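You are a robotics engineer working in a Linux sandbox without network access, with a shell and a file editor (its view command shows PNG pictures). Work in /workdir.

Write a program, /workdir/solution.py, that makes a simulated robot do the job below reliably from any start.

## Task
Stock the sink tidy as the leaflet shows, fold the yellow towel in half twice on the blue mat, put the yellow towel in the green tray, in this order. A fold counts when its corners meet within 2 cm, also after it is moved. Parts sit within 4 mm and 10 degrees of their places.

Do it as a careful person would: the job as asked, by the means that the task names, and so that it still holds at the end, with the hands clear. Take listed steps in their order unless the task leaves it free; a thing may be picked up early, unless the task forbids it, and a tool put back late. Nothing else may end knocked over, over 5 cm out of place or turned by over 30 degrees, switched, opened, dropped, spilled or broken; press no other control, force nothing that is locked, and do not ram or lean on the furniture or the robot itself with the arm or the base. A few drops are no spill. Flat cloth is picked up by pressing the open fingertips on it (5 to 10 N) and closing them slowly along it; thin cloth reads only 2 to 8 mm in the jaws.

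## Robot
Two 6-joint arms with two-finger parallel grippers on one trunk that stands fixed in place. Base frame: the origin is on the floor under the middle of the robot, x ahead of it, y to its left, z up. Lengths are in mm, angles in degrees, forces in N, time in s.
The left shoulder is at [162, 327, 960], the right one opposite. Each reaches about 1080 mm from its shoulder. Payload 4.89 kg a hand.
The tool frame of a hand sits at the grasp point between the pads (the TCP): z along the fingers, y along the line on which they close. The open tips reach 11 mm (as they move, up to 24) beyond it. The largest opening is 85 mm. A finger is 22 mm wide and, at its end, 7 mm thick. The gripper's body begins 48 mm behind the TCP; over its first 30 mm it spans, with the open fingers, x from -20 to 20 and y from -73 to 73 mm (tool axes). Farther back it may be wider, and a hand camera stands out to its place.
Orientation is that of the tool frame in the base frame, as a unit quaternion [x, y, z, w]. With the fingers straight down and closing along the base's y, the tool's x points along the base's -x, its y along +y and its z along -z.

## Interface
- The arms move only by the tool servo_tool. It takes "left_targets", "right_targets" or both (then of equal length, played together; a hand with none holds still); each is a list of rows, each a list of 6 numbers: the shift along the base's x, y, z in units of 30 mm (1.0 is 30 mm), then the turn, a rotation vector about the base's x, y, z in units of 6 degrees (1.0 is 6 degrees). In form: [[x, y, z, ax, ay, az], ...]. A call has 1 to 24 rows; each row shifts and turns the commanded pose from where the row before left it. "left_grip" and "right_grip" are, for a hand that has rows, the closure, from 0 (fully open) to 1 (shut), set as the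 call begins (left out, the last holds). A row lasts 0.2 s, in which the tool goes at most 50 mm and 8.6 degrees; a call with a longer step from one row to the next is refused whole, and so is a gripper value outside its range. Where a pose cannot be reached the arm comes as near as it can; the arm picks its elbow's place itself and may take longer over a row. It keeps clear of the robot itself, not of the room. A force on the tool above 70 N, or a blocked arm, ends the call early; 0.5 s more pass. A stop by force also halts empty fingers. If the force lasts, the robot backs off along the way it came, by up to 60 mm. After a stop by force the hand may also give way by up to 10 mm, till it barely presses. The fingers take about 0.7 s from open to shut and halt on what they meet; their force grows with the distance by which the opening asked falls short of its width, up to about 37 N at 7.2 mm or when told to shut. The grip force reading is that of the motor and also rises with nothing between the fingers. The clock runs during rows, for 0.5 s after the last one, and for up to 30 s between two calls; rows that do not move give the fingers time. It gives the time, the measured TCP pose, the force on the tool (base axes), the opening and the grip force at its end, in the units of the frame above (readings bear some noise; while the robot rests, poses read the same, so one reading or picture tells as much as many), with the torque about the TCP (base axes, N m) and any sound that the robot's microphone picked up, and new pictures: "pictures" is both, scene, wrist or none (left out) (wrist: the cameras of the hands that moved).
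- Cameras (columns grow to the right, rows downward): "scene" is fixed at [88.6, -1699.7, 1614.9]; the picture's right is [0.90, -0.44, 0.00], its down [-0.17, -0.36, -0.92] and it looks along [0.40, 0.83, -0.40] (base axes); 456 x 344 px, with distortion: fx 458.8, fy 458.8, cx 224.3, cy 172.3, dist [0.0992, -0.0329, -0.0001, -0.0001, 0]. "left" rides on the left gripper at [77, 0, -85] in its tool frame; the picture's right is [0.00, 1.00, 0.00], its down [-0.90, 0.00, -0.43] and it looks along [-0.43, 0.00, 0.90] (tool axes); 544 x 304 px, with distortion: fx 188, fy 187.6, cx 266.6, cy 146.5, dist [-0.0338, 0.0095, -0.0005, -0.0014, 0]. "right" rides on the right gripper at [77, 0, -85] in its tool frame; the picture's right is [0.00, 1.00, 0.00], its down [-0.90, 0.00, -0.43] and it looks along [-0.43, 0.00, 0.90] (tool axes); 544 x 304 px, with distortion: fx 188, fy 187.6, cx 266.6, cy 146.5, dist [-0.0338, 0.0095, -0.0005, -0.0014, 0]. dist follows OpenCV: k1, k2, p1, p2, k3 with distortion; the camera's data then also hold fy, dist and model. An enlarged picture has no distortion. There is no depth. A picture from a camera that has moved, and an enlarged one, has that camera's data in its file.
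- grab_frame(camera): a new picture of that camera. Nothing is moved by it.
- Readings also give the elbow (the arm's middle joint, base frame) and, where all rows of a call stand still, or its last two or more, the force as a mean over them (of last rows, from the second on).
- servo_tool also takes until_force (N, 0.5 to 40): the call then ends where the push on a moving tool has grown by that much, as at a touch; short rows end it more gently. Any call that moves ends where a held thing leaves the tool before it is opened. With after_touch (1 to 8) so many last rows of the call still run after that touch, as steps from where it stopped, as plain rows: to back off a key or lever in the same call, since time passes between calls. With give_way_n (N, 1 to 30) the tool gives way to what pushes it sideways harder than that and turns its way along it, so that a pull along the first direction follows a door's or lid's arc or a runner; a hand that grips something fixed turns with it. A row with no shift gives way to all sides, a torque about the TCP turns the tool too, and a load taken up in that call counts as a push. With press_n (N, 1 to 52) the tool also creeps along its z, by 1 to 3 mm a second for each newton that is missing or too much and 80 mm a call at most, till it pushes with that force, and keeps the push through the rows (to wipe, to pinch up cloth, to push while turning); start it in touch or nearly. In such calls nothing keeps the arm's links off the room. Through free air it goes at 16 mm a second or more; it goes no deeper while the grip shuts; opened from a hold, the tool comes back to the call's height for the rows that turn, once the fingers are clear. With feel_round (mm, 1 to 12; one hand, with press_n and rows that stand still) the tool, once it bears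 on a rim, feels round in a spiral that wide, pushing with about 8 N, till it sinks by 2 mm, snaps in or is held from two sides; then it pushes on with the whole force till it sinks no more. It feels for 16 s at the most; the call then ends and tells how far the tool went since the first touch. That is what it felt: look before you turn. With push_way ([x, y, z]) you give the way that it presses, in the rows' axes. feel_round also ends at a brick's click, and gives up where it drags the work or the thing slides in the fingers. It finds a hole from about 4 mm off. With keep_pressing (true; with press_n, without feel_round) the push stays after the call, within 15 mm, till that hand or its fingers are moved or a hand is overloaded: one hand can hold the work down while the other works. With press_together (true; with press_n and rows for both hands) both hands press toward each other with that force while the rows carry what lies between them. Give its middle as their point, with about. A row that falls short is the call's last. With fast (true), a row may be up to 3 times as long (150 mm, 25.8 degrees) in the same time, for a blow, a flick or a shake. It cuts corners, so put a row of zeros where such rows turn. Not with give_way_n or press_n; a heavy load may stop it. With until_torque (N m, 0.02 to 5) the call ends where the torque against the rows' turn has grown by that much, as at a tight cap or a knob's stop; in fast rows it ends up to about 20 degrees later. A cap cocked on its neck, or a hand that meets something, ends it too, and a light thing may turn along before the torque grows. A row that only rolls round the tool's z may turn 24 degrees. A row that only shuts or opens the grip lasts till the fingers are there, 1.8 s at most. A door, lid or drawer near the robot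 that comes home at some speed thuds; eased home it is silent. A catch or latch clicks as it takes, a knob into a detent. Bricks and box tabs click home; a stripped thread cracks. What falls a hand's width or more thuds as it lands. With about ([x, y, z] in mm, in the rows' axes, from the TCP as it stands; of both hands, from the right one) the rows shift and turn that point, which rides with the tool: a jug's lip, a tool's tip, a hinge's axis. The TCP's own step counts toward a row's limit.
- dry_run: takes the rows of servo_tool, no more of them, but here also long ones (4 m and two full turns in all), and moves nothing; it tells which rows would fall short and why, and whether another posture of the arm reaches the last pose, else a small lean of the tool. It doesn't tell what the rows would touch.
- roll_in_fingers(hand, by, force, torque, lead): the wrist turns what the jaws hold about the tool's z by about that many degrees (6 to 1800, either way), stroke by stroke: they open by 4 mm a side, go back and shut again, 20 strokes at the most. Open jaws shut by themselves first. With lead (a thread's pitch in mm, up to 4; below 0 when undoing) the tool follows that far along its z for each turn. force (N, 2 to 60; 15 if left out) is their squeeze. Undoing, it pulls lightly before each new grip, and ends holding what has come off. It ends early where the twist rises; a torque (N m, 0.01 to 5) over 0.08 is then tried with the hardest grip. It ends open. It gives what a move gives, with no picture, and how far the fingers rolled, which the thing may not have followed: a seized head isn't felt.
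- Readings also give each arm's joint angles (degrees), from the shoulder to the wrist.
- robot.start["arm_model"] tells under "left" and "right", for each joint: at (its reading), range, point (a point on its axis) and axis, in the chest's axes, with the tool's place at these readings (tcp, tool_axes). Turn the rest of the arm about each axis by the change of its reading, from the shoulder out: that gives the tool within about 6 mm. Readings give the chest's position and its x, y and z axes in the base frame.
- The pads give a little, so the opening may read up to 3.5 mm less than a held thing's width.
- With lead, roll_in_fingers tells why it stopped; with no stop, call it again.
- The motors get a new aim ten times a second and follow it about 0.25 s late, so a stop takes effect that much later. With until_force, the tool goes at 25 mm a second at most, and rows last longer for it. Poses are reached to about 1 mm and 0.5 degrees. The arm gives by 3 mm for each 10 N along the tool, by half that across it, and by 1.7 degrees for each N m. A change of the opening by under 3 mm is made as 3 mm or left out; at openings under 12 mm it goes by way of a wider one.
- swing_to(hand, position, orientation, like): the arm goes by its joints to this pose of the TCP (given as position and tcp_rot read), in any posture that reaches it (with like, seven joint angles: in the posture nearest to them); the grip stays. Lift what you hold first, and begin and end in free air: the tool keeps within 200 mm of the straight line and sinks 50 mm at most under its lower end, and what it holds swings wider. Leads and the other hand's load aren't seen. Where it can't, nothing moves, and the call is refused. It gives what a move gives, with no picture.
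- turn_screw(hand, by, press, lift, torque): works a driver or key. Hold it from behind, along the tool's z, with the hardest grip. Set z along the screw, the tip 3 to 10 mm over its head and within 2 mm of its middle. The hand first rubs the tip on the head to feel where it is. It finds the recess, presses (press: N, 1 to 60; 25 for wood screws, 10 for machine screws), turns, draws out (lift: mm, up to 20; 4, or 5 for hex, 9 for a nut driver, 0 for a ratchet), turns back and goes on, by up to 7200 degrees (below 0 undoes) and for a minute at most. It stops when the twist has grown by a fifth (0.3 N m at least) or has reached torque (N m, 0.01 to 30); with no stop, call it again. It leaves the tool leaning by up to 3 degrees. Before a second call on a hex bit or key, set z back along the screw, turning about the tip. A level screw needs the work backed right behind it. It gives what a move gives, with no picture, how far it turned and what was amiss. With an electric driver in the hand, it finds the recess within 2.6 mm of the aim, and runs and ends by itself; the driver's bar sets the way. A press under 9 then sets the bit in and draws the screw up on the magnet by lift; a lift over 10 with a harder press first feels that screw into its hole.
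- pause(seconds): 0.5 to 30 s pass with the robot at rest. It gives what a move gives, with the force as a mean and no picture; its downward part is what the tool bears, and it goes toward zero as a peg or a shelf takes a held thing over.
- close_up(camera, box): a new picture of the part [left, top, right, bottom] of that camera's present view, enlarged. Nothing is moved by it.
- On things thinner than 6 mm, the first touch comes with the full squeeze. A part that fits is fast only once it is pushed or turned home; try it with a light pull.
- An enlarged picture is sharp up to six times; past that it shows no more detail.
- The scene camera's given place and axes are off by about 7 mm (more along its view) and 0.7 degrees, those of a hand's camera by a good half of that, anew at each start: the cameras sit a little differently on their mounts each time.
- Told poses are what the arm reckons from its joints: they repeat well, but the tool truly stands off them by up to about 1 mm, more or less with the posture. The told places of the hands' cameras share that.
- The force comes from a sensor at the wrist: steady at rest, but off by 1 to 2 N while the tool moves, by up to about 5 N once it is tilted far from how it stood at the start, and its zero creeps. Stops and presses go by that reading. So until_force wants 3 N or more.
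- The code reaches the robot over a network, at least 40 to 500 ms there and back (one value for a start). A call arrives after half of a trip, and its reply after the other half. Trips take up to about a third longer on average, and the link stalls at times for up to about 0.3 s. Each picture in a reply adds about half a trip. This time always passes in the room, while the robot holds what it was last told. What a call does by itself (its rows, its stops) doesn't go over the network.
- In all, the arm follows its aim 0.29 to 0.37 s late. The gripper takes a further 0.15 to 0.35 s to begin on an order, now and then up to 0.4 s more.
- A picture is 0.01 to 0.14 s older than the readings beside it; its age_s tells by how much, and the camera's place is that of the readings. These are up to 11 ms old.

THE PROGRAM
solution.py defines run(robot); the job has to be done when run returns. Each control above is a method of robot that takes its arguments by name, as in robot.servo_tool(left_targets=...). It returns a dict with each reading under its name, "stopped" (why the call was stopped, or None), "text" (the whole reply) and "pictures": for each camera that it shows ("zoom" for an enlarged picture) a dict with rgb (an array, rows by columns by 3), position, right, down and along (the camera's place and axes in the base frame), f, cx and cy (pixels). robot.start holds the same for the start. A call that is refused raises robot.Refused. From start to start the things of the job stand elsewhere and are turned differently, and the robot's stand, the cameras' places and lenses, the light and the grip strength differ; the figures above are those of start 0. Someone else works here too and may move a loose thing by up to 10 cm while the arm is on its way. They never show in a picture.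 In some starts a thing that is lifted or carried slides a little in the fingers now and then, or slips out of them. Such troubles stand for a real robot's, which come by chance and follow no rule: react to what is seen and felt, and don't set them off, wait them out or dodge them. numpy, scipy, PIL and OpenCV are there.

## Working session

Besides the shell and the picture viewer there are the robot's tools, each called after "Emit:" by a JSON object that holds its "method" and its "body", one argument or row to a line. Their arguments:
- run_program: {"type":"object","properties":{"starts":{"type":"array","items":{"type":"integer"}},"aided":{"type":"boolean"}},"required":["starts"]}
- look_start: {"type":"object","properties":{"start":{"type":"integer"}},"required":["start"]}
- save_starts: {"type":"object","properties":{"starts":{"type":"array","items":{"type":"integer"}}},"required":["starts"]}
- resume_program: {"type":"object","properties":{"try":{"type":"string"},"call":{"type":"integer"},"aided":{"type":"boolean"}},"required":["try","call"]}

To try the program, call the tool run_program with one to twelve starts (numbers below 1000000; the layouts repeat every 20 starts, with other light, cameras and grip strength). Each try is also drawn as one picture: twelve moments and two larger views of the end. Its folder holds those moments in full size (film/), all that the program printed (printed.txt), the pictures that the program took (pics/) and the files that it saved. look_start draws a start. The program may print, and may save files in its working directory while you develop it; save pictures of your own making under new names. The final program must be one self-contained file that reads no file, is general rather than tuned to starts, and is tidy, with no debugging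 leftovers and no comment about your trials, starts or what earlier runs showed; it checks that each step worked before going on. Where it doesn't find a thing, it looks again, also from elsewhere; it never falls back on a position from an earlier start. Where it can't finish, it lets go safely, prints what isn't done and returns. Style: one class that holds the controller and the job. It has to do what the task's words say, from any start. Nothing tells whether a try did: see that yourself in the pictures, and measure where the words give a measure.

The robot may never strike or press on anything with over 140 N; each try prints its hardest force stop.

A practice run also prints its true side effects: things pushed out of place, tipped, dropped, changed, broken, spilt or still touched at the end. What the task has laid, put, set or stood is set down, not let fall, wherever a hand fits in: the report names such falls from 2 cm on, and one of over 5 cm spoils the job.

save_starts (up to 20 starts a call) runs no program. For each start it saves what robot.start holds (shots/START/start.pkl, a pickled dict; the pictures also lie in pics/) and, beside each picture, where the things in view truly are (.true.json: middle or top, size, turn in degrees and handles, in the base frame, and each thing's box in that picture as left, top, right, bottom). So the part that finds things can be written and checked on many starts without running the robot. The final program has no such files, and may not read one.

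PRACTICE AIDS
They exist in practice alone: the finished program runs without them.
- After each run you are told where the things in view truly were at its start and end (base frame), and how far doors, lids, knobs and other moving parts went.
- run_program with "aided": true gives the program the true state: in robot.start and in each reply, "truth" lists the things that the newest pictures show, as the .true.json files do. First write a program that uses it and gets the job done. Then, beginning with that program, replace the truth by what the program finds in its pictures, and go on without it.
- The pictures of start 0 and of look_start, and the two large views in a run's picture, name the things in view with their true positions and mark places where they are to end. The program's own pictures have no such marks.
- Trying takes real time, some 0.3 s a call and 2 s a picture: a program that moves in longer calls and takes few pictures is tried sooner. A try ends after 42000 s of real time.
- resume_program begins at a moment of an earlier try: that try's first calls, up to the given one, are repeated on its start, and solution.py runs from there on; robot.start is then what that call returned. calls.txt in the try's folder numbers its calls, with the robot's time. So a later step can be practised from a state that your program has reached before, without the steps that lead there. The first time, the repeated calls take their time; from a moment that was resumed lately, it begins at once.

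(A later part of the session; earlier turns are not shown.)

```bash
cd /workdir; cat src/sight.py
```

```text
import cv2
from motion import *

# Colours as the hand cameras show them; several for one name cover shade and glare.
COLOURS = {
    "mat": [(105, 122, 130), (110, 140, 165), (62, 72, 72), (200, 220, 232)],
    "brown": [(108, 63, 43), (48, 27, 19), (165, 100, 72), (130, 92, 80)],
    "white": [(165, 146, 122), (95, 85, 72), (235, 228, 212), (190, 184, 175)],
    "wood": [(180, 128, 74), (120, 82, 46), (240, 190, 125)],
    "yellow": [(185, 145, 28), (110, 82, 10), (250, 222, 75)],
    "green": [(58, 115, 52), (28, 52, 18), (100, 150, 95)],
    "moss": [(56, 79, 59), (32, 46, 35), (100, 125, 100)],
    "blue": [(50, 75, 115), (28, 36, 55)],
    "pink": [(240, 150, 128), (165, 92, 78), (254, 195, 172), (225, 180, 168)],
    "black": [(34, 30, 28), (58, 56, 56)],
}
# The parts in the leaflet's order: colours, the ratio of width to length if it is a block, the profile
# (height, radius or half length), the height of the fingertips and the width in the grip, and its socket's
# place along the tidy and rim height.
PARTS = {
    "bottle": (("green", "white"), None, [(2, 22), (38, 22), (68, 22), (86, 22), (104, 11), (120, 11), (120, 3), (128, 3)], 62, 44, 109.6, 37),
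    "brush": (("wood",), None, [(0, 24.5), (22, 24.5), (23.5, 26), (30, 25), (33, 11), (43, 13), (49, 16.5), (61, 16)], 19, 49, 46.3, 21),
    "stopper": (("black",), None, [(1, 15.5), (10, 18), (10, 7), (32, 7)], 18, 14, -12.1, 21),
    "block": (("moss", "blue"), 2 / 3, [(0, 24), (41, 24)], 14.5, 48, -64.0, 22),
    "soap": (("pink",), 1 / 2, [(2, 23.5), (38, 23.5)], 19, 48, -115.0, 22),
}
FOOT = TABLE + 4
SEAT = FOOT + 7


class Sight:
    @staticmethod
    def project(picture, points):
        """The pixels at which a picture shows points."""
        seen = (np.asarray(points, float) - picture["position"]) @ np.c_[picture["right"], picture["down"], picture["along"]]
        depth = np.maximum(seen[..., 2], 1.0)
        x, y = seen[..., 0] / depth, seen[..., 1] / depth
        if picture.get("dist") is not None:
            k1, k2, p1, p2, k3 = picture["dist"]
            r2 = np.minimum(x * x + y * y, 4.0)
            gain = 1 + r2 * (k1 + r2 * (k2 + r2 * k3))
            x, y = x * gain + 2 * p1 * x * y + p2 * (r2 + 2 * x * x), y * gain + p1 * (r2 + 2 * y * y) + 2 * p2 * x * y
        return np.stack([picture["f"] * x + picture["cx"], picture.get("fy", picture["f"]) * y + picture["cy"]], -1)

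    @staticmethod
    def sample(image, pixels, border=cv2.BORDER_CONSTANT):
        """An image's values at an array (rows, columns, 2) of pixels."""
        return cv2.remap(image, np.clip(pixels, -9999, 9999).astype(np.float32), None, cv2.INTER_LINEAR, borderMode=border)

    @staticmethod
    def lines(*strokes, pitch=2.0):
        """Points along strokes (lists of corners), and the stroke's direction at each."""
        points, ways = [], []
        for stroke in strokes:
            stroke = np.asarray(stroke, float)
            for a, b in zip(stroke, stroke[1:]):
                length = max(np.linalg.norm(b - a), 1e-6)
                count = max(1, round(length / pitch))
                points += list(a + np.outer((np.arange(count) + 0.5) / count, b - a))
                ways += [(b - a) / length] * count
        return np.array(points), np.array(ways)

    @staticmethod
    def placed(points, places):
        """A thing's own points in the base frame, for each of its places [x, y, yaw]."""
        places = np.atleast_2d(places)
        c, s = np.cos(np.radians(places[:, 2:3])), np.sin(np.radians(places[:, 2:3]))
        x, y, z = np.asarray(points, float).T
        return np.stack([places[:, :1] + c * x - s * y, places[:, 1:2] + s * x + c * y, 0 * c + z], -1)

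    def contrast(self, picture, outline, put, tries, blur):
        """How well an outline (points, directions) lies on a picture's edges, seen with a blur of so many mm.
        put(points, tries) places the points for each row of parameters."""
        points, ways = outline
        pixels = self.project(picture, put(points, tries))
        middle = tries[[len(tries) // 2]]
        along = self.project(picture, put(points + ways, middle))[0] - self.project(picture, put(points, middle))[0]
        lengths = np.maximum(np.linalg.norm(along, axis=1), 1e-6)
        reach = max(1.0, blur * np.median(lengths))
        normals = reach * along[:, ::-1] * [1, -1] / lengths[:, None]
        soft = cv2.GaussianBlur(np.log(picture["rgb"].astype(np.float32) + 12), (0, 0), max(0.8, reach / 2))
        a, b = (self.sample(soft, pixels + side * normals, cv2.BORDER_REPLICATE) for side in (1, -1))
        return ((np.sqrt(np.linalg.norm(a - b, axis=-1) + 0.03) - 0.33) * self.sample(picture["clear"], pixels)).mean(1)

    def snap(self, picture, outline, put, start, spans):
        """The parameters within about `spans` of `start` that lay an outline best on the edges, and its contrast."""
        steps = [np.linspace(-span, span, 7) if span else [0.0] for span in spans]
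        grid = np.stack(np.meshgrid(*steps), -1).reshape(-1, len(spans))
        best = np.array(start, float)
        for shrink in 0.5 ** np.arange(int(np.log2(spans[0] / 0.2)) + 1):
            tries = best + grid * shrink
            scores = self.contrast(picture, outline, put, tries, spans[0] * shrink / 4)
            best = tries[np.argmax(scores)]
        return best, scores.max()

    def calibrate(self, hand):
        """Finds how the camera sits off its given place by where it shows the pads of the open fingers."""
        rot, tcp = self.tool(hand)
        inner = self.state[hand + "_finger_gap"] / 2 + 0.2
        strokes = []
        for y, thick in ((inner, 6.15), (-inner, -6.15)):
            strokes += [[(-11.35, y, -22), (-11.35, y, 4)], [(-5, y, 10.8), (5, y, 10.8)],
                        [(11.35, y + thick, -22), (11.35, y + thick, 4)]]
            strokes += [[(10, y + 0.25 * thick, 8.15), (10, y + 0.85 * thick, 8.15)]] * 5
        outline = self.lines(*strokes, pitch=1.0)
        picture = self.look(hand, rot.apply([(15, 58, 20), (15, -58, 20), (0, 0, -45)]) + tcp, raw=True)

        def put(points, tries):
            seen = rot.apply(points) + tcp - picture["position"] - rot.apply(tries[:, :3])[:, None]
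            return picture["position"] + seen - np.radians(tries[:, 3, None, None]) * np.cross(picture["along"], seen)

        rough, _ = self.snap(picture, outline, put, np.zeros(4), (11, 11, 11, 0))
        fit = self.snap(picture, outline, put, rough, (2, 2, 2, 1))
        self.mounts[hand] = max(self.mounts[hand], fit, key=lambda mount: mount[1])

    def tool(self, hand):
        return Rot.from_quat(self.state[hand + "_tcp_rot"]), np.array(self.state[hand + "_position"])

    def look(self, hand, points=None, raw=False):
        """A picture of that hand's camera, enlarged to show the points, with the camera's true place."""
        rot, tcp = self.tool(hand)
        if points is None:
            picture = self.robot.grab_frame(camera=hand)["pictures"][hand]
        else:
            lens = self.robot.start["pictures"][hand]
            then = Rot.from_quat(self.robot.start[hand + "_tcp_rot"]) * rot.inv()
            pixels = self.project(lens, then.apply(np.asarray(points) - tcp) + self.robot.start[hand + "_position"])
            limit = lens["rgb"].shape[1::-1]
            low = np.clip(pixels.min(0) - 4, 0, np.subtract(limit, 30))
            high = np.clip(pixels.max(0) + 4, low + 30, limit)
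            picture = self.robot.close_up(camera=hand, box=[int(v) for v in (*low, *high)])["pictures"]["zoom"]
        mount = np.zeros(4) if raw else self.mounts[hand][0]
        roll = Rot.from_rotvec(np.multiply(picture["along"], mount[3]), degrees=True)
        picture = dict(picture, position=picture["position"] + rot.apply(mount[:3]), hand=hand,
                       right=roll.apply(picture["right"]), down=roll.apply(picture["down"]),
                       clear=np.ones(picture["rgb"].shape[:2], np.float32))
        half = self.state[hand + "_finger_gap"] / 2
        tip = TIP + 1 - 13 * (half / 42.5) ** 2
        finger = [(12, half - 1, half + 8, tip), (14, half - 1, half + 19, tip - 12), (22, half - 1, half + 45, -45)]
        for side, levels in () if raw else ((1, finger), (-1, finger), (1, [(25, -85, 85, -38), (25, -85, 85, -65)])):
            corners = [(i * x, side * y, z) for x, *ys, z in levels for y in ys for i in (1, -1)]
            self.hide(picture, rot.apply(corners) + tcp)
        return picture

    def hide(self, picture, corners):
        """Marks the part of a picture that a body with these corners covers."""
        cv2.fillConvexPoly(picture["clear"], cv2.convexHull(self.project(picture, corners).astype(np.int32)), 0.0)

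    @staticmethod
    def shares(rgb):
        """For each colour's name, how surely each pixel has it."""
        def features(colour):
            level = np.log(np.asarray(colour, np.float32) + 10)
            return np.stack([1.5 * (level[..., 0] - level[..., 1]), level[..., 2] - level[..., 1], 0.25 * level.mean(-1)], -1)

        seen = features(cv2.GaussianBlur(rgb, (0, 0), 0.8))
        off = np.array([np.min([((seen - features(c)) ** 2).sum(-1) for c in shades], 0) for shades in COLOURS.values()])
        weights = np.exp(-(off - off.min(0)) / 0.008)
        return dict(zip(COLOURS, (weights / weights.sum(0)).astype(np.float32)))

    def tint(self, picture, names):
        if "shares" not in picture:
            picture["shares"] = self.shares(picture["rgb"] * self.gains[picture["hand"]])
        return picture["clear"] * sum(picture["shares"][name] for name in names)

    def balance(self, picture):
        """Takes a camera's colour cast from how it shows the mat."""
        mat = picture["rgb"][self.tint(picture, ["mat"]) > 0.8]
        if len(mat) > 5000:
            gains = COLOURS["mat"][0] / np.median(mat, 0)
            self.gains[picture["hand"]] = (gains / gains.mean()).astype(np.float32)
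            del picture["shares"]

    @staticmethod
    def ring(z, radius, ratio=None, middle=0.0):
        """The corners of a level circle, or of a rectangle that lies across the x axis."""
        if ratio:
            return np.array([(middle + i * ratio * radius, j * radius, z) for i, j in ((1, 1), (1, -1), (-1, -1), (-1, 1), (1, 1))])
        angles = np.linspace(0, 2 * np.pi, 25)
        return np.c_[middle + radius * np.cos(angles), radius * np.sin(angles), z + 0 * angles]

    def search(self, picture, colours, inside, outside, near, reach, turns, least=1.0):
        """The place [x, y, yaw] on the mat about `near` where points `inside` show the colours and those `outside`
        don't. The share `least` of them should be in view."""
        layers = np.dstack([cv2.GaussianBlur(self.tint(picture, colours), (0, 0), 1.5), picture["clear"]])
        steps = np.arange(-reach, reach + 1, 4.0)
        best, score = None, -np.inf
        for turn in turns:
            tries = near + np.stack(np.meshgrid(steps, steps, [turn]), -1).reshape(-1, 3)
            a, b = (self.sample(layers, self.project(picture, self.placed(points, tries))).mean(1) for points in (inside, outside))
            scores = a[:, 0] / np.maximum(a[:, 1], least) - b[:, 0] / np.maximum(b[:, 1], 0.2)
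            scores[np.abs((tries[:, :2] - self.origin) @ self.back - 205) > 215] = -1
            if scores.max() > score:
                best, score = tries[np.argmax(scores)], scores.max()
        return best, score

    def part_outline(self, name, place, eye, foot):
        """Those edges of a part that are seen from `eye`, in the part's own frame."""
        ratio, profile = PARTS[name][1:3]
        eye = Rot.from_euler("z", -place[2], degrees=True).apply(eye - [*place[:2], 0])
        strokes = [self.ring(foot + z, r, ratio) for z, r in profile]
        if ratio:
            strokes += list(np.stack(strokes, 1)[:4])
        else:
            across = self.unit([eye[1], -eye[0], 0])
            strokes += [[side * r * across + [0, 0, foot + z] for z, r in profile] for side in (1, -1)]
        points, ways = self.lines(*strokes, pitch=2.5)
        rays = points + np.linspace(0.004, 0.6, 120)[:, None, None] * (eye - points)
        x, y, z = np.abs(rays).transpose(2, 0, 1)
        out = np.maximum(x / ratio, y) if ratio else np.hypot(x, y)
        seen = (out > np.interp(z - foot, *np.transpose(profile), right=-1) - 0.3).all(0)
        return points[seen], ways[seen]

    def find_part(self, picture, name, near, reach, foot=FOOT):
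        """The place [x, y, yaw] of an upright part, or None."""
        colours, ratio, profile = PARTS[name][:3]
        wide = max(r for _, r in profile)
        top = max(z for z, r in profile if r == wide)
        levels = (12, 78) if name == "bottle" else (top,)
        inside = np.vstack([self.ring(foot + z, wide * k, ratio)[:-1:1 if ratio else 3] for z in levels for k in (0.5, 0.85)])
        outside = self.lines(*[self.ring(foot + z, wide + 9, ratio) for z in levels], pitch=9)[0][::1 if ratio else 2]
        turns = np.arange(-80, 91, 10) if ratio and reach > 20 else [0]
        place, score = self.search(picture, colours[:1], inside, outside, near, reach, turns)
        for span in (8, 2):
            outline = self.part_outline(name, place, picture["position"], foot)
            place, contrast = self.snap(picture, outline, self.placed, place, (span, span, 1.5 * span if ratio else 0))
        return place if score + contrast > (0.5 if name == "bottle" else 0.7) else None

    def tidy_outline(self):
        strokes = [self.ring(FOOT + 5, 34, 141 / 34)]
        for _, ratio, profile, _, _, middle, rim in PARTS.values():
            wide = max(r for _, r in profile)
            for extra in (1.4, 4.7):
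                strokes.append(self.ring(FOOT + rim, wide + extra, ratio and (wide * ratio + extra) / (wide + extra), middle))
        return self.lines(*strokes, pitch=3)

    def find_tidy(self, picture, near):
        """The place [x, y, yaw] of the tidy, with its x towards the bottle's socket, or None."""
        inside = np.array([(x, y, FOOT + 5) for x in np.linspace(-132, 132, 12) for y in (-28, 28)])
        outside = self.lines(self.ring(FOOT + 5, 42, 3.55), pitch=24)[0]
        place, score = self.search(picture, ("white",), inside, outside, near, 150, np.arange(-88, 90, 4), 0.8)
        outline = self.tidy_outline()
        along, across, turn = (a.reshape(-1, 1) for a in np.meshgrid(np.arange(-110, 111, 2), np.arange(-6, 7, 2), [-1.5, 0, 1.5]))
        shifts = np.c_[along * self.heading(place[2]) + across * self.heading(place[2] + 90), turn]
        fits = []
        for flip in (0, 180):
            tries = place + shifts + [0, 0, flip]
            rough = tries[np.argmax(self.contrast(picture, outline, self.placed, tries, 1.2))]
            fits.append(self.snap(picture, outline, self.placed, rough, (3, 3, 1.5)))
        place, contrast = max(fits, key=lambda fit: fit[1])
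        return place if score > 0.3 and contrast > 0.15 else None

    def view(self, hand, spot, height, yaw, gap=85.0):
        """Points a hand's camera at a spot on the table, with the fingertips about so high above it."""
        leans = np.arange(-24.0, 60, 4)[:, None] * self.unit(np.subtract(spot[:2], [60, 420 * SIDE[hand]]))
        poses = np.c_[np.tile([*spot[:2], TABLE + height, yaw], (len(leans), 1)), leans]
        rots = self.rotation(poses)
        eye, ray = rots.apply([77, 0, -109]), rots.apply([-0.258, 0, 0.966])
        poses[:, :2] -= eye[:, :2] + ray[:, :2] * ((height + eye[:, 2]) / np.maximum(-ray[:, 2], 0.3))[:, None]
        free, slack = self.room(hand, poses, gap)
        other = np.tile(self.where(OTHER[hand]), (len(poses), 1))
        apart = self.apart(*((poses, other) if hand == "left" else (other, poses)), gap)
        cost = np.degrees(np.arccos(-ray[:, 2])) + np.linalg.norm(leans, axis=1)
        cost += 4 * np.maximum(0, 20 - np.min([free, slack, apart], 0))
        self.travel(hand, poses[np.argmin(cost)], gap)

    def survey(self):
        """Looks over the table from high up and maps its colours. Finds the mat and the two trays on it."""
        cell, corner = 4.0, np.array([100.0, -1100.0])
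        grid = np.dstack([*np.meshgrid(np.arange(330) * cell + corner[0], np.arange(520) * cell + corner[1]),
                          np.full((520, 330), TABLE)])
        names = (["mat"], ["green", "moss"], ["brown", "pink"])
        total, weight = np.zeros((*grid.shape[:2], len(names) + 1)), np.zeros((*grid.shape[:2], 1))
        self.move({hand: [np.r_[self.where(hand)[:2], 1120, self.where(hand)[3:]]] for hand in HANDS}, gap=85)
        for count, (x, y, lean) in enumerate(((530, -50, -10), (660, -50, 18), (640, 200, 10), (640, -300, 10))):
            self.move({hand: [self.pose((x, y + 250 * SIDE[hand]), 1130, 0, (lean, 0))] for hand in HANDS}, rest=1)
            for hand in HANDS:
                if count == 0:
                    self.calibrate(hand)
                picture = self.look(hand)
                self.balance(picture)
                layers = np.dstack([self.tint(picture, colours) for colours in names] + [picture["rgb"].mean(-1, np.float32)])
                pixels = self.project(picture, grid)
                share = (self.sample(picture["clear"], pixels) / np.linalg.norm((grid - picture["position"]) / 500, axis=-1) ** 4)[..., None]
                seen = self.sample(layers, pixels)
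                seen[..., 1] = np.minimum(seen[..., 1], self.sample(layers, self.project(picture, grid + 26 * UP))[..., 1])
                total += share * seen
                weight += share
            mat, green, brown, light = np.moveaxis(total / np.maximum(weight, 1e-9), -1, 0)
            box = self.patch(mat > 0.5, grid, 1500, join=True)
            if count == 0 or box is None:
                continue
            middle, angle, (long, wide) = box
            along, across = self.heading(angle), self.heading(angle + 90)
            u, v = (grid[..., :2] - middle) @ along, (grid[..., :2] - middle) @ across
            on_mat = (np.abs(u) < long / 2 + 10) & (np.abs(v) < wide / 2 + 10)
            trays = [self.patch(cv2.dilate(colour * on_mat, np.ones((2, 2))) > 0.5, grid, 500) for colour in (green, brown)]
            if all(trays):
                break
        else:
            raise Trouble("the mat with its two trays was not found")
        beyond = [light[(np.abs(u) < long / 2) & (np.abs(side * v - wide / 2 - 130) < 80) & (weight[..., 0] > 0)] for side in (1, -1)]
        side = middle @ across if abs(middle @ across) > 400 else np.median(beyond[0]) - np.median(beyond[1])
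        self.back = across * np.sign(side)
        self.aside = np.array([-self.back[1], self.back[0]])
        self.origin = middle - self.back * wide / 2
        for k, (depth, height) in enumerate(((425, 60), (450, 120), (480, 190), (510, 270))):
            self.blocks[k] = (self.origin + self.back * (depth + 150), self.bearing(self.back), (300, 1200), TABLE + height)
        self.blocks["green tray"] = (*trays[0], TABLE + 28)
        self.blocks["brown tray"] = (*trays[1], TABLE + 12)

    @staticmethod
    def patch(mask, grid, least, join=False):
        """The rectangle (middle, direction, size) round a map's largest patch, or round all that are large."""
        mask = cv2.morphologyEx(mask.astype(np.uint8), cv2.MORPH_OPEN, np.ones((3, 3)))
        _, labels, stats, _ = cv2.connectedComponentsWithStats(mask)
        areas = np.r_[0, stats[1:, cv2.CC_STAT_AREA]]
        if areas.max() < least:
            return None
        chosen = areas >= (areas.max() / 20 if join else areas.max())
        middle, size, angle = cv2.minAreaRect(grid[chosen[labels]][:, :2].astype(np.float32))
        return np.array(middle), angle + 90 * (size[1] > size[0]), (max(size), min(size))
```

```bash
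cd /workdir; cat src/tidy.py; sed -n 250,273p src/cloth.py
```

```text
from sight import *


class Tidy:
    def socket(self, name):
        return np.r_[self.tidy[:2] + PARTS[name][5] * self.heading(self.tidy[2]), self.tidy[2]]

    def note_part(self, name, place, foot=FOOT):
        ratio, profile = PARTS[name][1:3]
        wide = 2 * max(r for _, r in profile)
        self.parts[name] = place
        self.blocks[name] = (place[:2], place[2], (wide * (ratio or 0.9), wide * (1 if ratio else 0.9)), foot + profile[-1][0])

    def note_tidy(self, place):
        self.tidy = place
        self.blocks["tidy"] = (place[:2], place[2], (282, 64), FOOT + 22)
        self.blocks["tall socket"] = (self.socket("bottle")[:2], place[2], (50, 50), FOOT + 37)

    def overview(self, hand, stocked):
        """Finds the tidy and the parts that are not yet in it."""
        middle, angle = self.blocks["brown tray"][:2]
        yaw = min((angle + 180 * k for k in range(-2, 3)), key=lambda a: abs(a - self.bearing(self.back)))
        for shift, height in ((0, 280), (-50, 350), (50, 350)):
            self.view(hand, middle + shift * self.heading(yaw), height, yaw)
            self.calibrate(hand)
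            picture = self.look(hand, self.ring(FOOT, 230) + [*middle, 0])
            tidy = self.find_tidy(picture, np.r_[middle, yaw])
            if tidy is None:
                continue
            self.note_tidy(tidy)
            places = {name: self.find_part(picture, name, np.r_[middle, tidy[2]], 250) for name in PARTS if name not in stocked}
            for name, place in places.items():
                if place is not None:
                    self.note_part(name, place)
            if all(place is not None for place in places.values()):
                return
        raise Trouble("the tidy or one of its parts was not found")

    def grip_pose(self, name, place, turn, pitch, foot=FOOT):
        yaw = place[2] + turn
        q = self.pose(place, foot + PARTS[name][3] + 10 + 5 * np.sin(np.radians(pitch)), yaw, pitch * self.heading(yaw))
        q[:3] += 10 * self.rotation(q).apply(UP)
        return q

    def plan_grip(self, name, hands):
        """The hand, its turn against the part and its pitch that best reach both the part and its socket."""
        ratio, width = PARTS[name][1], PARTS[name][4]
        self.blocks.pop(name, None)
        place, socket = self.parts[name], self.socket(name)
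        place[2] = socket[2] + ((place[2] - socket[2] + 90) % 180 - 90 if ratio else 0)
        plans = []
        for hand in hands:
            for turn in range(-360, 361, 180 if ratio else 30):
                for pitch in range(0, 37, 6):
                    poses = np.array([self.grip_pose(name, spot, turn, pitch, FOOT + rise)
                                      for spot, rises in ((place, (0, 75)), (socket, (7, 75))) for rise in rises])
                    free, slack = self.room(hand, poses, width + 14)
                    cost = pitch + 3 * max(0, 15 - slack.min()) + 3 * max(0, 6 - free.min()) + abs(poses[0, 3] - self.where(hand)[3]) / 12
                    plans.append((cost + 12 * (turn % 180 > 0), hand, turn, pitch))
        self.note_part(name, place)
        return min(plans)

    def see_socket(self, name, picture):
        """Sights the tidy anew, from close above a socket."""
        socket = self.socket(name)
        points, ways = self.tidy_outline()
        points = points - [PARTS[name][5], 0, 0]
        seen = self.sample(picture["clear"], self.project(picture, self.placed(points, socket)))[0] > 0.5
        place, contrast = self.snap(picture, (points[seen], ways[seen]), self.placed, socket, (4, 4, 0.4))
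        if contrast < 0.17 or np.linalg.norm((place - socket)[:2]) > 6.5:
            raise Trouble("the tidy is no longer where it was")
        self.note_tidy(np.r_[place[:2] - PARTS[name][5] * self.heading(place[2]), place[2]])

    def close_look(self, hand, place):
        return self.look(hand, np.vstack([self.ring(z, 65) + [*place[:2], 0] for z in (FOOT, FOOT + 60)]))

    def take(self, name, hand):
        """Grips a part. Returns the turn and the pitch of the hand."""
        _, _, profile, height, width, _, _ = PARTS[name]
        opening = width + 18
        for _ in range(4):
            _, _, turn, pitch = self.plan_grip(name, [hand])
            aim = self.parts[name]
            self.travel(hand, self.grip_pose(name, aim, turn, pitch, FOOT + profile[-1][0] - height + 14), opening)
            place = self.find_part(self.close_look(hand, aim), name, aim, 12)
            if place is None:
                raise Trouble(f"the {name} is no longer where it was")
            self.note_part(name, place)
            if np.linalg.norm((place - aim)[:2]) < 6:
                break
        else:
            raise Trouble(f"the {name} could not be sighted")
        del self.blocks[name]
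        goal = self.grip_pose(name, place, turn, pitch)
        self.move({hand: [np.r_[goal[:2], self.where(hand)[2] - 8, goal[3:]]]})
        self.must(self.move({hand: [goal]}, step=5, until_force=8))
        self.jaws([hand], width - (11 if name == "block" else 7), rows=7)
        if self.state[hand + "_finger_gap"] > width + 3 or self.state[hand + "_grasp_force"] < 3:
            raise Trouble(f"the {name} was not gripped")
        return turn, pitch

    def carry(self, name, hand, turn, pitch, start, end):
        """Carries a gripped part low over the other things, from one place to above another."""
        footprint = self.lines(self.ring(0, max(r for _, r in PARTS[name][2]), PARTS[name][1]), pitch=8)[0]
        under = self.placed(footprint, np.linspace(start, end, 20))
        high = FOOT + PARTS[name][6] + 9
        while self.distance(under + high * UP).min() < 7:
            high += 4
        self.must(self.move({hand: [self.grip_pose(name, spot, turn, pitch, high) for spot in (start, end)]}, step=25, rest=1))

    def lower(self, hand, goal):
        """Lowers a gripped part till it stands. Returns how far above its goal that is."""
        if not self.move({hand: [goal + [0, 0, 22, 0, 0, 0]]}, step=8, until_force=5):
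            self.move({hand: [goal - [0, 0, 2, 0, 0, 0]]}, step=3, until_force=4)
        return self.where(hand)[2] - goal[2]

    def insert(self, name, hand, goal):
        """Lowers a part into its socket, and feels for the way in where it lands on the rim."""
        rim = PARTS[name][6] - 12
        self.move({hand: [np.r_[goal[:2], self.where(hand)[2], goal[3:]]]})
        if self.lower(hand, goal) > rim:
            self.servo(**{hand + "_targets": STILL * 3}, press_n=8, feel_round=5, push_way=[0, 0, -1])
            if self.where(hand)[2] - goal[2] > rim:
                raise Trouble(f"the {name} does not go into its socket")

    def leave(self, name, hand):
        _, _, profile, height, width, _, _ = PARTS[name]
        self.jaws([hand], width + 10)
        self.move({hand: [self.where(hand) + [0, 0, profile[-1][0] - height + 16, 0, 0, 0]]}, step=25, rest=1)

    def put(self, name, hand, turn, pitch):
        """Sets the gripped part into its socket, or back where it stood if that fails."""
        held = self.state[hand + "_finger_gap"]
        self.carry(name, hand, turn, pitch, self.parts[name], self.socket(name))
        if self.state[hand + "_finger_gap"] < held - 3 or self.state[hand + "_grasp_force"] < 2:
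            raise Trouble(f"the {name} slipped out of the fingers")
        try:
            picture = self.close_look(hand, self.socket(name))
            foot = FOOT + self.where(hand)[2] - self.grip_pose(name, self.tidy, turn, pitch)[2]
            body = np.vstack([self.ring(foot + z, r + 2, PARTS[name][1]) for z, r in PARTS[name][2]])
            self.hide(picture, self.placed(body, self.socket(name))[0])
            self.see_socket(name, picture)
            self.insert(name, hand, self.grip_pose(name, self.socket(name), turn, pitch, SEAT))
        except Trouble:
            self.carry(name, hand, turn, pitch, self.socket(name), self.parts[name])
            self.lower(hand, self.grip_pose(name, self.parts[name], turn, pitch, TABLE))
            raise
        finally:
            self.leave(name, hand)

    def seated(self, name, hand):
        picture = self.close_look(hand, self.socket(name))
        place = self.find_part(picture, name, self.socket(name), 12, SEAT)
        return place is not None and np.linalg.norm((place - self.socket(name))[:2]) < 9

    def stock_tidy(self):
        middle = self.blocks["brown tray"][0]
        hand = "left" if self.back[0] > 0.5 or self.back[1] < 0 else "right"
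        self.park(OTHER[hand])
        self.overview(hand, [])
        stocked = []
        for name in PARTS:
            for attempt in range(4):
                try:
                    if attempt:
                        self.overview(hand, stocked)
                    self.put(name, hand, *self.take(name, hand))
                    if self.seated(name, hand):
                        break
                except Trouble as trouble:
                    print(trouble)
                    self.jaws([hand], PARTS[name][4] + 18)
            else:
                raise Trouble(f"the {name} is not in the tidy")
            self.note_part(name, self.socket(name), SEAT)
            stocked.append(name)
        self.park(hand)

    def take_other(self, hand, tip):
        """Pinches another tip of the lying towel: across it if it is narrow, else along its edge. Returns the yaw
        that turns the edge in the jaws' line to the mat's front, or None."""
        def grip(point, axis, angle):
            narrow = angle < 74
            way = axis - (90 if narrow else 45)
            turn = self.near_turn(self.bearing(-self.back) - way, 0)
            yaw = self.near_turn(way + 90, self.azimuth(hand, point) - turn / 2, 180)
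            point = point + (7 if narrow else 11) * self.heading(way + 90) - (20 if narrow else 4) * self.heading(way)
            return {hand: (point, self.heading(way), yaw)}, TONGUE if narrow else CORNER, yaw + turn

        for _ in range(3):
            self.hover(*grip(*tip)[:2])
            tip = self.find_tip(hand, tip[0], -self.heading(tip[1]), 30, 30)
            if tip is None:
                return None
            if self.pinch(*grip(*tip)[:2]):
                return grip(*tip)[2]
            self.let_go([hand], 36)

    def take_tip(self, hand):
        """Pinches the tip that sticks out to the right of the trailing towel. Returns the yaw that turns its long
        edge towards the back, or None."""
```

```bash
cd /workdir; cat dev5.py dev6.py dev7.py solution.py; ls runs | tail -20; nproc; free -g; cat tmp/wm.py; cat tmp/cs.sh tmp/rv.sh
```

```text
"""logging harness: uses truth only for printing"""
import sys; sys.path[:0]=['/workdir','/workdir/src']
from tidy import *
import pickle,traceback
I=lambda a: np.round(a).astype(int).tolist()
R1=lambda a: np.round(a,1).tolist()
NM=dict(zip(PARTS,('small dish soap bottle','wooden palm brush','black sink stopper','blue scouring block','pink soap bar')))
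class Spy:
    def __init__(s,robot,job): s.r=robot; s.job=job; s.start=robot.start; s.Refused=robot.Refused
    def __getattr__(s,k):
        def f(**a):
            r=getattr(s.r,k)(**a); s.job.calls+=1
            for t in r.get('truth') or []: s.job.T[t['name']]=t
            if r.get('truth') is not None and r.get('pictures'): s.job.truth=r['truth']
            if k=='servo_tool' and (r['stopped'] or 'feel_round' in a or 'sound' in r['text'] or 'reach' in r['text']):
                s.job.say('   !',r['t'],(r['stopped'] or '')[:70],[l[:200] for l in r['text'].split('\n') if not l.startswith(('left_','right_','t:','chest','left joints','right joints','stopped'))][:4])
            return r
        return f
class Log:
    def setup(s,robot):
        s.calls=0; s.T={}; s.k=0; s.truth=None; s.log=open('log.txt','w'); s.robot=Spy(robot,s); s.state=dict(robot.start); s.blocks={}; s.parts={}; s.mounts={h:(np.zeros(4),-1) for h in HANDS}; s.gains={h:np.ones(3,np.float32) for h in HANDS}
    def say(s,*a): print(*a,file=s.log,flush=True)
    def look(s,hand,points=None,raw=False):
        p=super().look(hand,points,raw); s.k+=1; who=sys._getframe(1).f_code.co_name
        f=sys._getframe(1)
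        while who in('close_look','look_down','find_outline','find_tip','sight_ends','find_end','<dictcomp>'): f=f.f_back; who=f.f_code.co_name
        name=f'{s.k:03d}_{who}{hand[0]}'; p['name']=name
        pickle.dump({'pic':p,'state':{k:v for k,v in s.state.items() if k not in('pictures','arm_model')},'truth':s.truth,'me':{k:v for k,v in vars(s).items() if k in('back','aside','origin','blocks','tidy','parts','lane','gains','mounts')}},open(name+'.pkl','wb'))
        s.say(' pic',name,'call',s.calls); return p
    def move(s,ways,step=46,gap=None,**k):
        P=s.spread(ways,step); n=len(next(iter(P.values()))); g=gap if gap is not None else 30
        w=[(h[0],I([x.min() for x in s.room(h,P[h],g)])) for h in P]; ap=s.apart(*[P[h] if h in P else np.repeat(s.where(h)[None],n,0) for h in HANDS],g).min()
        r=super().move(ways,step,gap,**k); e=R1([np.linalg.norm((s.where(h)-ways[h][-1])[:3]) for h in ways])
        s.say('  mv',sys._getframe(1).f_code.co_name,s.state['t'],{h[0]:I(ways[h][-1]) for h in ways},w,'ap',round(ap),'err',e,'gap',[s.state[h+'_finger_gap'] for h in HANDS],(r or '')[:40])
        return r
    def err(s,name,place,add=0):
        t=s.T.get(name)
        if t is None or place is None: return place if place is None else I(place)
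        d=place[:2]-t['centre'][:2]; a=s.heading(s.T['white sink tidy']['yaw']+90) if 'white sink tidy' in s.T else np.array([1,0])
        return R1([d@a,d@[-a[1],a[0]],(place[2]-t['yaw']-90+90)%180-90])
    def find_part(s,picture,name,near,reach,foot=FOOT):
        r=super().find_part(picture,name,near,reach,foot); s.say('   part',name,s.err(NM[name],r),'score',round(float(s.sc),2),round(float(s.ct),2)); return r
    def find_tidy(s,*a):
        r=super().find_tidy(*a); s.say('   tidy',s.err('white sink tidy',r),'score',round(float(s.sc),2),round(float(s.ct),2)); return r
    def see_socket(s,name,picture):
        try: super().see_socket(name,picture)
        finally:
            t=s.T.get('white sink tidy'); a=s.heading(t['yaw']+90); d=s.socket(name)[:2]-t['centre'][:2]
            s.say('   socket',name,R1([d@a-PARTS[name][5],d@[-a[1],a[0]],(s.tidy[2]-t['yaw'])%180-90]),round(float(s.ct),2))
    def search(s,*a):
        r=super().search(*a); s.sc=r[1]; return r
    def survey(s):
        super().survey(); s.say('survey back',np.round(s.back,3),'origin',I(s.origin),{k:(I(v[0]),round(v[1]),I(v[2])) for k,v in s.blocks.items() if isinstance(k,str)},'')
    def take(s,name,hand):
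        r=super().take(name,hand); s.say('TOOK',name,r,s.state[hand+'_finger_gap'],s.state[hand+'_grasp_force']); return r
    def jaws(s,hands,gap,rows=1):
        super().jaws(hands,gap,rows); s.say('  jaws',gap,[(s.state[h+'_finger_gap'],s.state[h+'_grasp_force']) for h in hands])
    def bias(s):
        s.nb=getattr(s,'nb',0)+1; b=3*s.heading(s.nb*100); s.say('BIAS',R1(b)); return np.r_[b,0,0,0,0]
    def seated(s,name,hand):
        r=super().seated(name,hand); t=s.T.get(NM[name]); w=s.T.get('white sink tidy')
        if t and w:
            a=s.heading(w['yaw']+90); d=np.array(t['centre'][:2])-w['centre'][:2]; s.say('SEATED',name,r,R1([d@a-PARTS[name][5],d@[-a[1],a[0]]]),t['foot_top_z'],t['tilt'],'t',s.state['t'])
        return r
    def snap(s,*a):
        r=super().snap(*a); s.ct=r[1]; return r
    def calibrate(s,hand):
        super().calibrate(hand); s.say('   mount',hand,R1(s.mounts[hand][0]),round(float(s.mounts[hand][1]),2),round(float(s.ct),2))
"""cloth logging harness: uses truth only for printing"""
from dev5 import *
from cloth import *
from devlib import index
class CLog(Log):
    C=None
    def wf(s,p):
        p=np.atleast_2d(p); d=p[:,:2]-s.spot(0); return np.c_[d@s.back,d@s.aside,p[:,2:3]-741]
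    def corners(s):
        t=[t for t in s.truth or [] if t['name']=='yellow towel']
        if t: s.C=np.array(t[0]['own_corners']); s.op=t[0]['lies_open']; return s.C
    def peek(s,tag):
        r=s.robot.grab_frame(camera='scene'); s.k+=1; cv2.imwrite(f'{s.k:03d}_{tag}.png',r['pictures']['scene']['rgb'][:,:,::-1]); c=s.corners()
        if c is not None: s.say('PEEK',tag,I(s.wf(c)),s.op)
        return c
    def intool(s,h,c):
        q=s.where(h); return I(s.rotation(q).inv().apply(c-q[:3]))
    def find_corners(s,p,m,half):
        r=super().find_corners(p,m,half); c=s.corners(); o=[]
        for sc,pl in r[:3]:
            if c is None: o.append((round(float(sc),2),)); continue
            d=np.linalg.norm(c[:,:2]-pl[:2],axis=1); i=d.argmin(); o.append((round(float(sc),2),f'c{i}',round(d[i]),int(c[i,2]-741),I(pl[2:]-s.bearing(s.back))))
        s.say('CORN',sys._getframe(1).f_code.co_name,o,'c2',c is not None and I(s.wf(c[2])[0])); return r
    def servo(s,**o):
        r=super().servo(**o)
        if 'press_n' in o:
            L=sys._getframe(2).f_locals
            s.say('   press',r['t'],[R1([s.where(h)[2]-TABLE,s.where(h)[4:]@L['grips'][h][1],r[h+'_finger_gap'],r[h+'_ft_force'][2],L['imbalance'](h)]) for h in L['grips']] if 'imbalance' in L else '')
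        return r
    def pinch(s,grips,stages):
        r=super().pinch(grips,stages); s.say('PINCH',stages[1][0],{h[0]:(I(s.wf(s.where(h))[0]),I(s.where(h)[3:]),s.state[h+'_finger_gap']) for h in grips},'t',s.state['t'],'call',s.calls); return r
    def held(s,c,hands): return [(h[0],int(i),s.intool(h,c[i])) for h in hands for i in range(4) if np.linalg.norm(c[i]-s.where(h)[:3])<45]
    def glide(s,poses,way,path,**k):
        super().glide(poses,way,path,**k); who=sys._getframe(1).f_code.co_name
        if who=='fold_once' and k.get('rest')==3 or who=='lay' and (len(path)>1 or len(poses)==1):
            c=s.peek(who+('_hang' if path[-1][1]>100 else '_down')); s.say('HELD',c is not None and s.held(c,poses),'t',s.state['t'],'call',s.calls)
    def find_end(s,hand,near,way,side,reach):
        r=super().find_end(hand,near,way,side,reach); c=s.corners(); f=sys._getframe(1)
        while f.f_code.co_name in('sight_ends','<dictcomp>'): f=f.f_back
        p=near if r is None else r[0]
        s.say('END',f.f_code.co_name,hand[0],r is not None and (I(s.wf(p)[0]),round(r[1])),c is not None and [(i,I(s.wf(c[i])[0]-[*s.wf(p)[0],0])) for i in range(4) if np.linalg.norm(c[i,:2]-p)<60 and c[i,2]<775]); return r

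    def find_tip(s,hand,near,way,reach=40,chord=22):
        r=super().find_tip(hand,near,way,reach,chord); c=s.corners(); who=sys._getframe(1).f_code.co_name; who=sys._getframe(2).f_code.co_name if who=='sight_ends' else who
        p=near if r is None else r[0]
        s.say('TIP',who,hand[0],r is not None and (I(s.wf(p)[0]),round(s.near_turn(r[1]-s.bearing(s.back),0)),round(r[2])),c is not None and [(i,I(s.wf(c[i])[0]-[*s.wf(p)[0],0])) for i in range(4) if np.linalg.norm(c[i,:2]-p)<60 and c[i,2]<785]); return r

    def stretch(s,hand,shift):
        f0=[s.state[h+'_ft_force'] for h in HANDS]; r=super().stretch(hand,shift); f1=[s.state[h+'_ft_force'] for h in HANDS]; c=s.peek('taut')
        s.say('TAUT',round(r),R1((np.array(f1)-f0)[:,:2]@s.unit(shift)),c is not None and [(int(i),s.intool(h,c[i])) for h in HANDS for i in [np.linalg.norm(c-s.where(h)[:3],axis=1).argmin()]]); return r

    def find_outline(s,hand,middle,reach,z=TABLE+2):
        o=super().find_outline(hand,middle,reach,z); c=s.corners(); who=sys._getframe(1).f_code.co_name
        if c is not None and who not in('find_tip','find_end'):
            D=lambda i,j: round(np.linalg.norm(c[i]-c[j]))
            s.say('SHEET',who,I(s.wf(c)),s.op,'d12,d03',D(1,2),D(0,3),'spread',max(D(i,j) for i in range(4) for j in range(4)),'t',s.state['t'],'call',s.calls)
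        return o
    def find_tray(s,hand):
        b=s.blocks['green tray']; super().find_tray(hand); a=s.blocks['green tray']; t=s.T.get('linen tray')
        s.say('TRAY',[(I(x[0]-t['top'][:2]),round((x[1]-t['yaw'])%180-90,1),I(x[2])) for x in (b,a)] if t else (b,a))
    def find_lane(s):
        super().find_lane(); s.say('LANE',I(s.spot(140)))
"""helpers for resumed cloth experiments"""
from dev6 import *
import glob,re,ast
class Res(CLog):
    def restore(s,robot,run,k=-1):
        s.setup(robot); D=pickle.load(open(sorted(glob.glob(f'/workdir/runs/{run}/[0-9]*.pkl'))[k],'rb')); vars(s).update(D['me'])
        for h,m in re.findall(r'mount (\w+) (\[.*?\])',open(f'/workdir/runs/{run}/log.txt').read()): s.mounts[h]=(np.array(ast.literal_eval(m)),0.5)
        if not hasattr(s,'lane'): s.lane=(np.array(ast.literal_eval(re.findall(r'LANE (.*)',open(f'/workdir/runs/{run}/log.txt').read())[0]))-s.origin)@s.aside
        s.wait(0.5); s.robot.start=dict(s.state,pictures={h:robot.grab_frame(camera=h)['pictures'][h] for h in HANDS})
    def zoom(s,tag,p,half=120,cam='scene'):
        if cam=='scene':
            if not hasattr(s,'scene'): s.scene=s.robot.grab_frame(camera='scene')['pictures']['scene']
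            u=s.project(s.scene,np.array(p,float)); r=half*s.scene['f']/np.linalg.norm(np.array(p)-s.scene['position'])
            z=s.robot.close_up(camera='scene',box=[int(u[0]-r),int(u[1]-r*.75),int(u[0]+r),int(u[1]+r*.75)])['pictures']['zoom']
        else: z=Sight.look(s,cam,s.ring(p[2],half)+[*p[:2],0])
        s.k+=1; cv2.imwrite(f'{s.k:03d}_{tag}.png',z['rgb'][:,:,::-1]); c=s.corners()
        if c is not None: s.say('ZOOM',tag,I(s.wf(c)),s.op,'t',s.state['t'],'call',s.calls); print(tag,I(s.wf(c)),s.state['t'],s.calls)
        return c
    def wait(s,t): s.state.update(s.robot.pause(seconds=t))
import sys; sys.path.insert(0,'/workdir')
from dev6 import *
class Job(CLog,Motion,Sight,Tidy,Cloth): pass
def run(robot):
    j=Job(); j.setup(robot); k=index(); j.variant=dict(margin=(35,22,45)[k%3],hem=(40,28)[k//3%2],left=-999); j.say('VAR',j.variant)
    try:
        j.survey(); b=j.blocks['brown tray']; j.blocks['things']=(b[0],b[1],(300,150),812); j.fold_towel(); print('done',j.variant)
    except Exception as e:
        j.say('FAIL',traceback.format_exc()[-900:]); print('FAIL',repr(e)[:90]); j.peek('fail')
037_start198
038_start198
039_start198
040_start198
041_start198
042_start198
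043_start198
044_start198
045_start220
045_start221
045_start222
045_start223
045_start224
045_start225
045_start227
045_start231
045_start234
045_start235
045_start237
045_start238
2
               total        used        free      shared  buff/cache   available
Mem:               3           0           3           0           0           3
Swap:              0           0           0
# work-frame ortho montage: wm.py run starts names cols half mm_per_px [depth across]
from vt import *
run,starts,names,cols,half,sc=sys.argv[1:7]; half=int(half); sc=float(sc); tiles=[]; N=int(2*half/sc)
dep,acr=map(float,sys.argv[7:9]) if len(sys.argv)>7 else (140,0)
S=starts.split(',') if starts!='all' else sorted(d.split('start')[-1] for d in glob.glob(f'/workdir/runs/{run}_start*'))
for s in S:
    for n in names.split(','):
        n,k=(n.split(':')+['0'])[:2]; g=sorted(glob.glob(f'/workdir/runs/{run}_start{s}/[0-9]*_{n}?.pkl'))
        for f in (g if k=='*' else g[int(k):][:1] if -len(g)<=int(k) else []):
            v,p,D=load(f); v.lane=D["me"].get("lane",None)
            T=[t for t in D['truth'] or [] if t['name']=='yellow towel']
            if not T: continue
            C=np.array(T[0]['own_corners'])
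            c=v.origin+dep*v.back+(v.lane+acr)*v.aside if v.lane is not None and dep>-500 else np.array(T[0]['centre'][:2])
            if dep<-1500: c=C[:,:2].mean(0)
            i,j=np.mgrid[:N,:N]; X=c+(half-i*sc)[...,None]*v.back+(half-j*sc)[...,None]*v.aside
            o=v.sample(p['rgb'],v.project(p,np.dstack([X,742+0*i])))[:,:,::-1].copy()
            for i,q in enumerate(C):
                if 730<q[2]<790:
                    u=(int((half-(q[:2]-c)@v.aside)/sc),int((half-(q[:2]-c)@v.back)/sc)); cv2.circle(o,u,2,(0,0,255),-1); cv2.putText(o,f'{i}'+(f'+{int(q[2]-741)}' if q[2]>746 else ''),(u[0]+4,u[1]+14),0,0.45,(255,0,255),1)
            t=f"{s} {f.split('/')[-1][:3]}"; cv2.putText(o,t,(2,12),0,0.45,(0,0,0),2); cv2.putText(o,t,(2,12),0,0.45,(255,255,255),1); tiles.append(o)
mont(tiles,int(cols))
#!/bin/bash
# cs.sh RUN pattern
for d in /workdir/runs/$1_start*; do echo "== ${d##*start}"; grep -E "^($2)" $d/log.txt | sed 's/, /,/g' | cut -c1-${3:-200}; done
#!/bin/bash
# montage of a resume run's zooms + last ortho
cd /workdir/tmp; F=""
for r in "$@"; do d=$(ls -d ../runs/${r}_start*); s=${d##*start}; python3 wm.py $r $s 'run:-1' 1 170 1.0 150 0; cp m.png o$r.png; F="$F $(ls $d/[0-9]*.png) o$r.png"; done
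python3 - $F <<'P'
import sys,cv2,numpy as np
T=[]
for f in sys.argv[1:]:
    im=cv2.imread(f); h=230; im=cv2.resize(im,(int(im.shape[1]*h/im.shape[0]),h),interpolation=cv2.INTER_AREA)
    if im.shape[1]>310: a=(im.shape[1]-310)//2; im=im[:,a:a+310].copy()
    cv2.putText(im,f.split('/')[-1][:-4],(3,12),0,.4,(0,255,255),1); T.append((f,im))
rows=[[]]
for f,im in T:
    rows[-1].append(im)
    if f.startswith('o'): rows.append([])
rows=[np.hstack(r) for r in rows if r]; W=max(r.shape[1] for r in rows)
cv2.imwrite('m.png',np.vstack([np.pad(r,((0,0),(0,W-r.shape[1]),(0,0))) for r in rows]))
P
```

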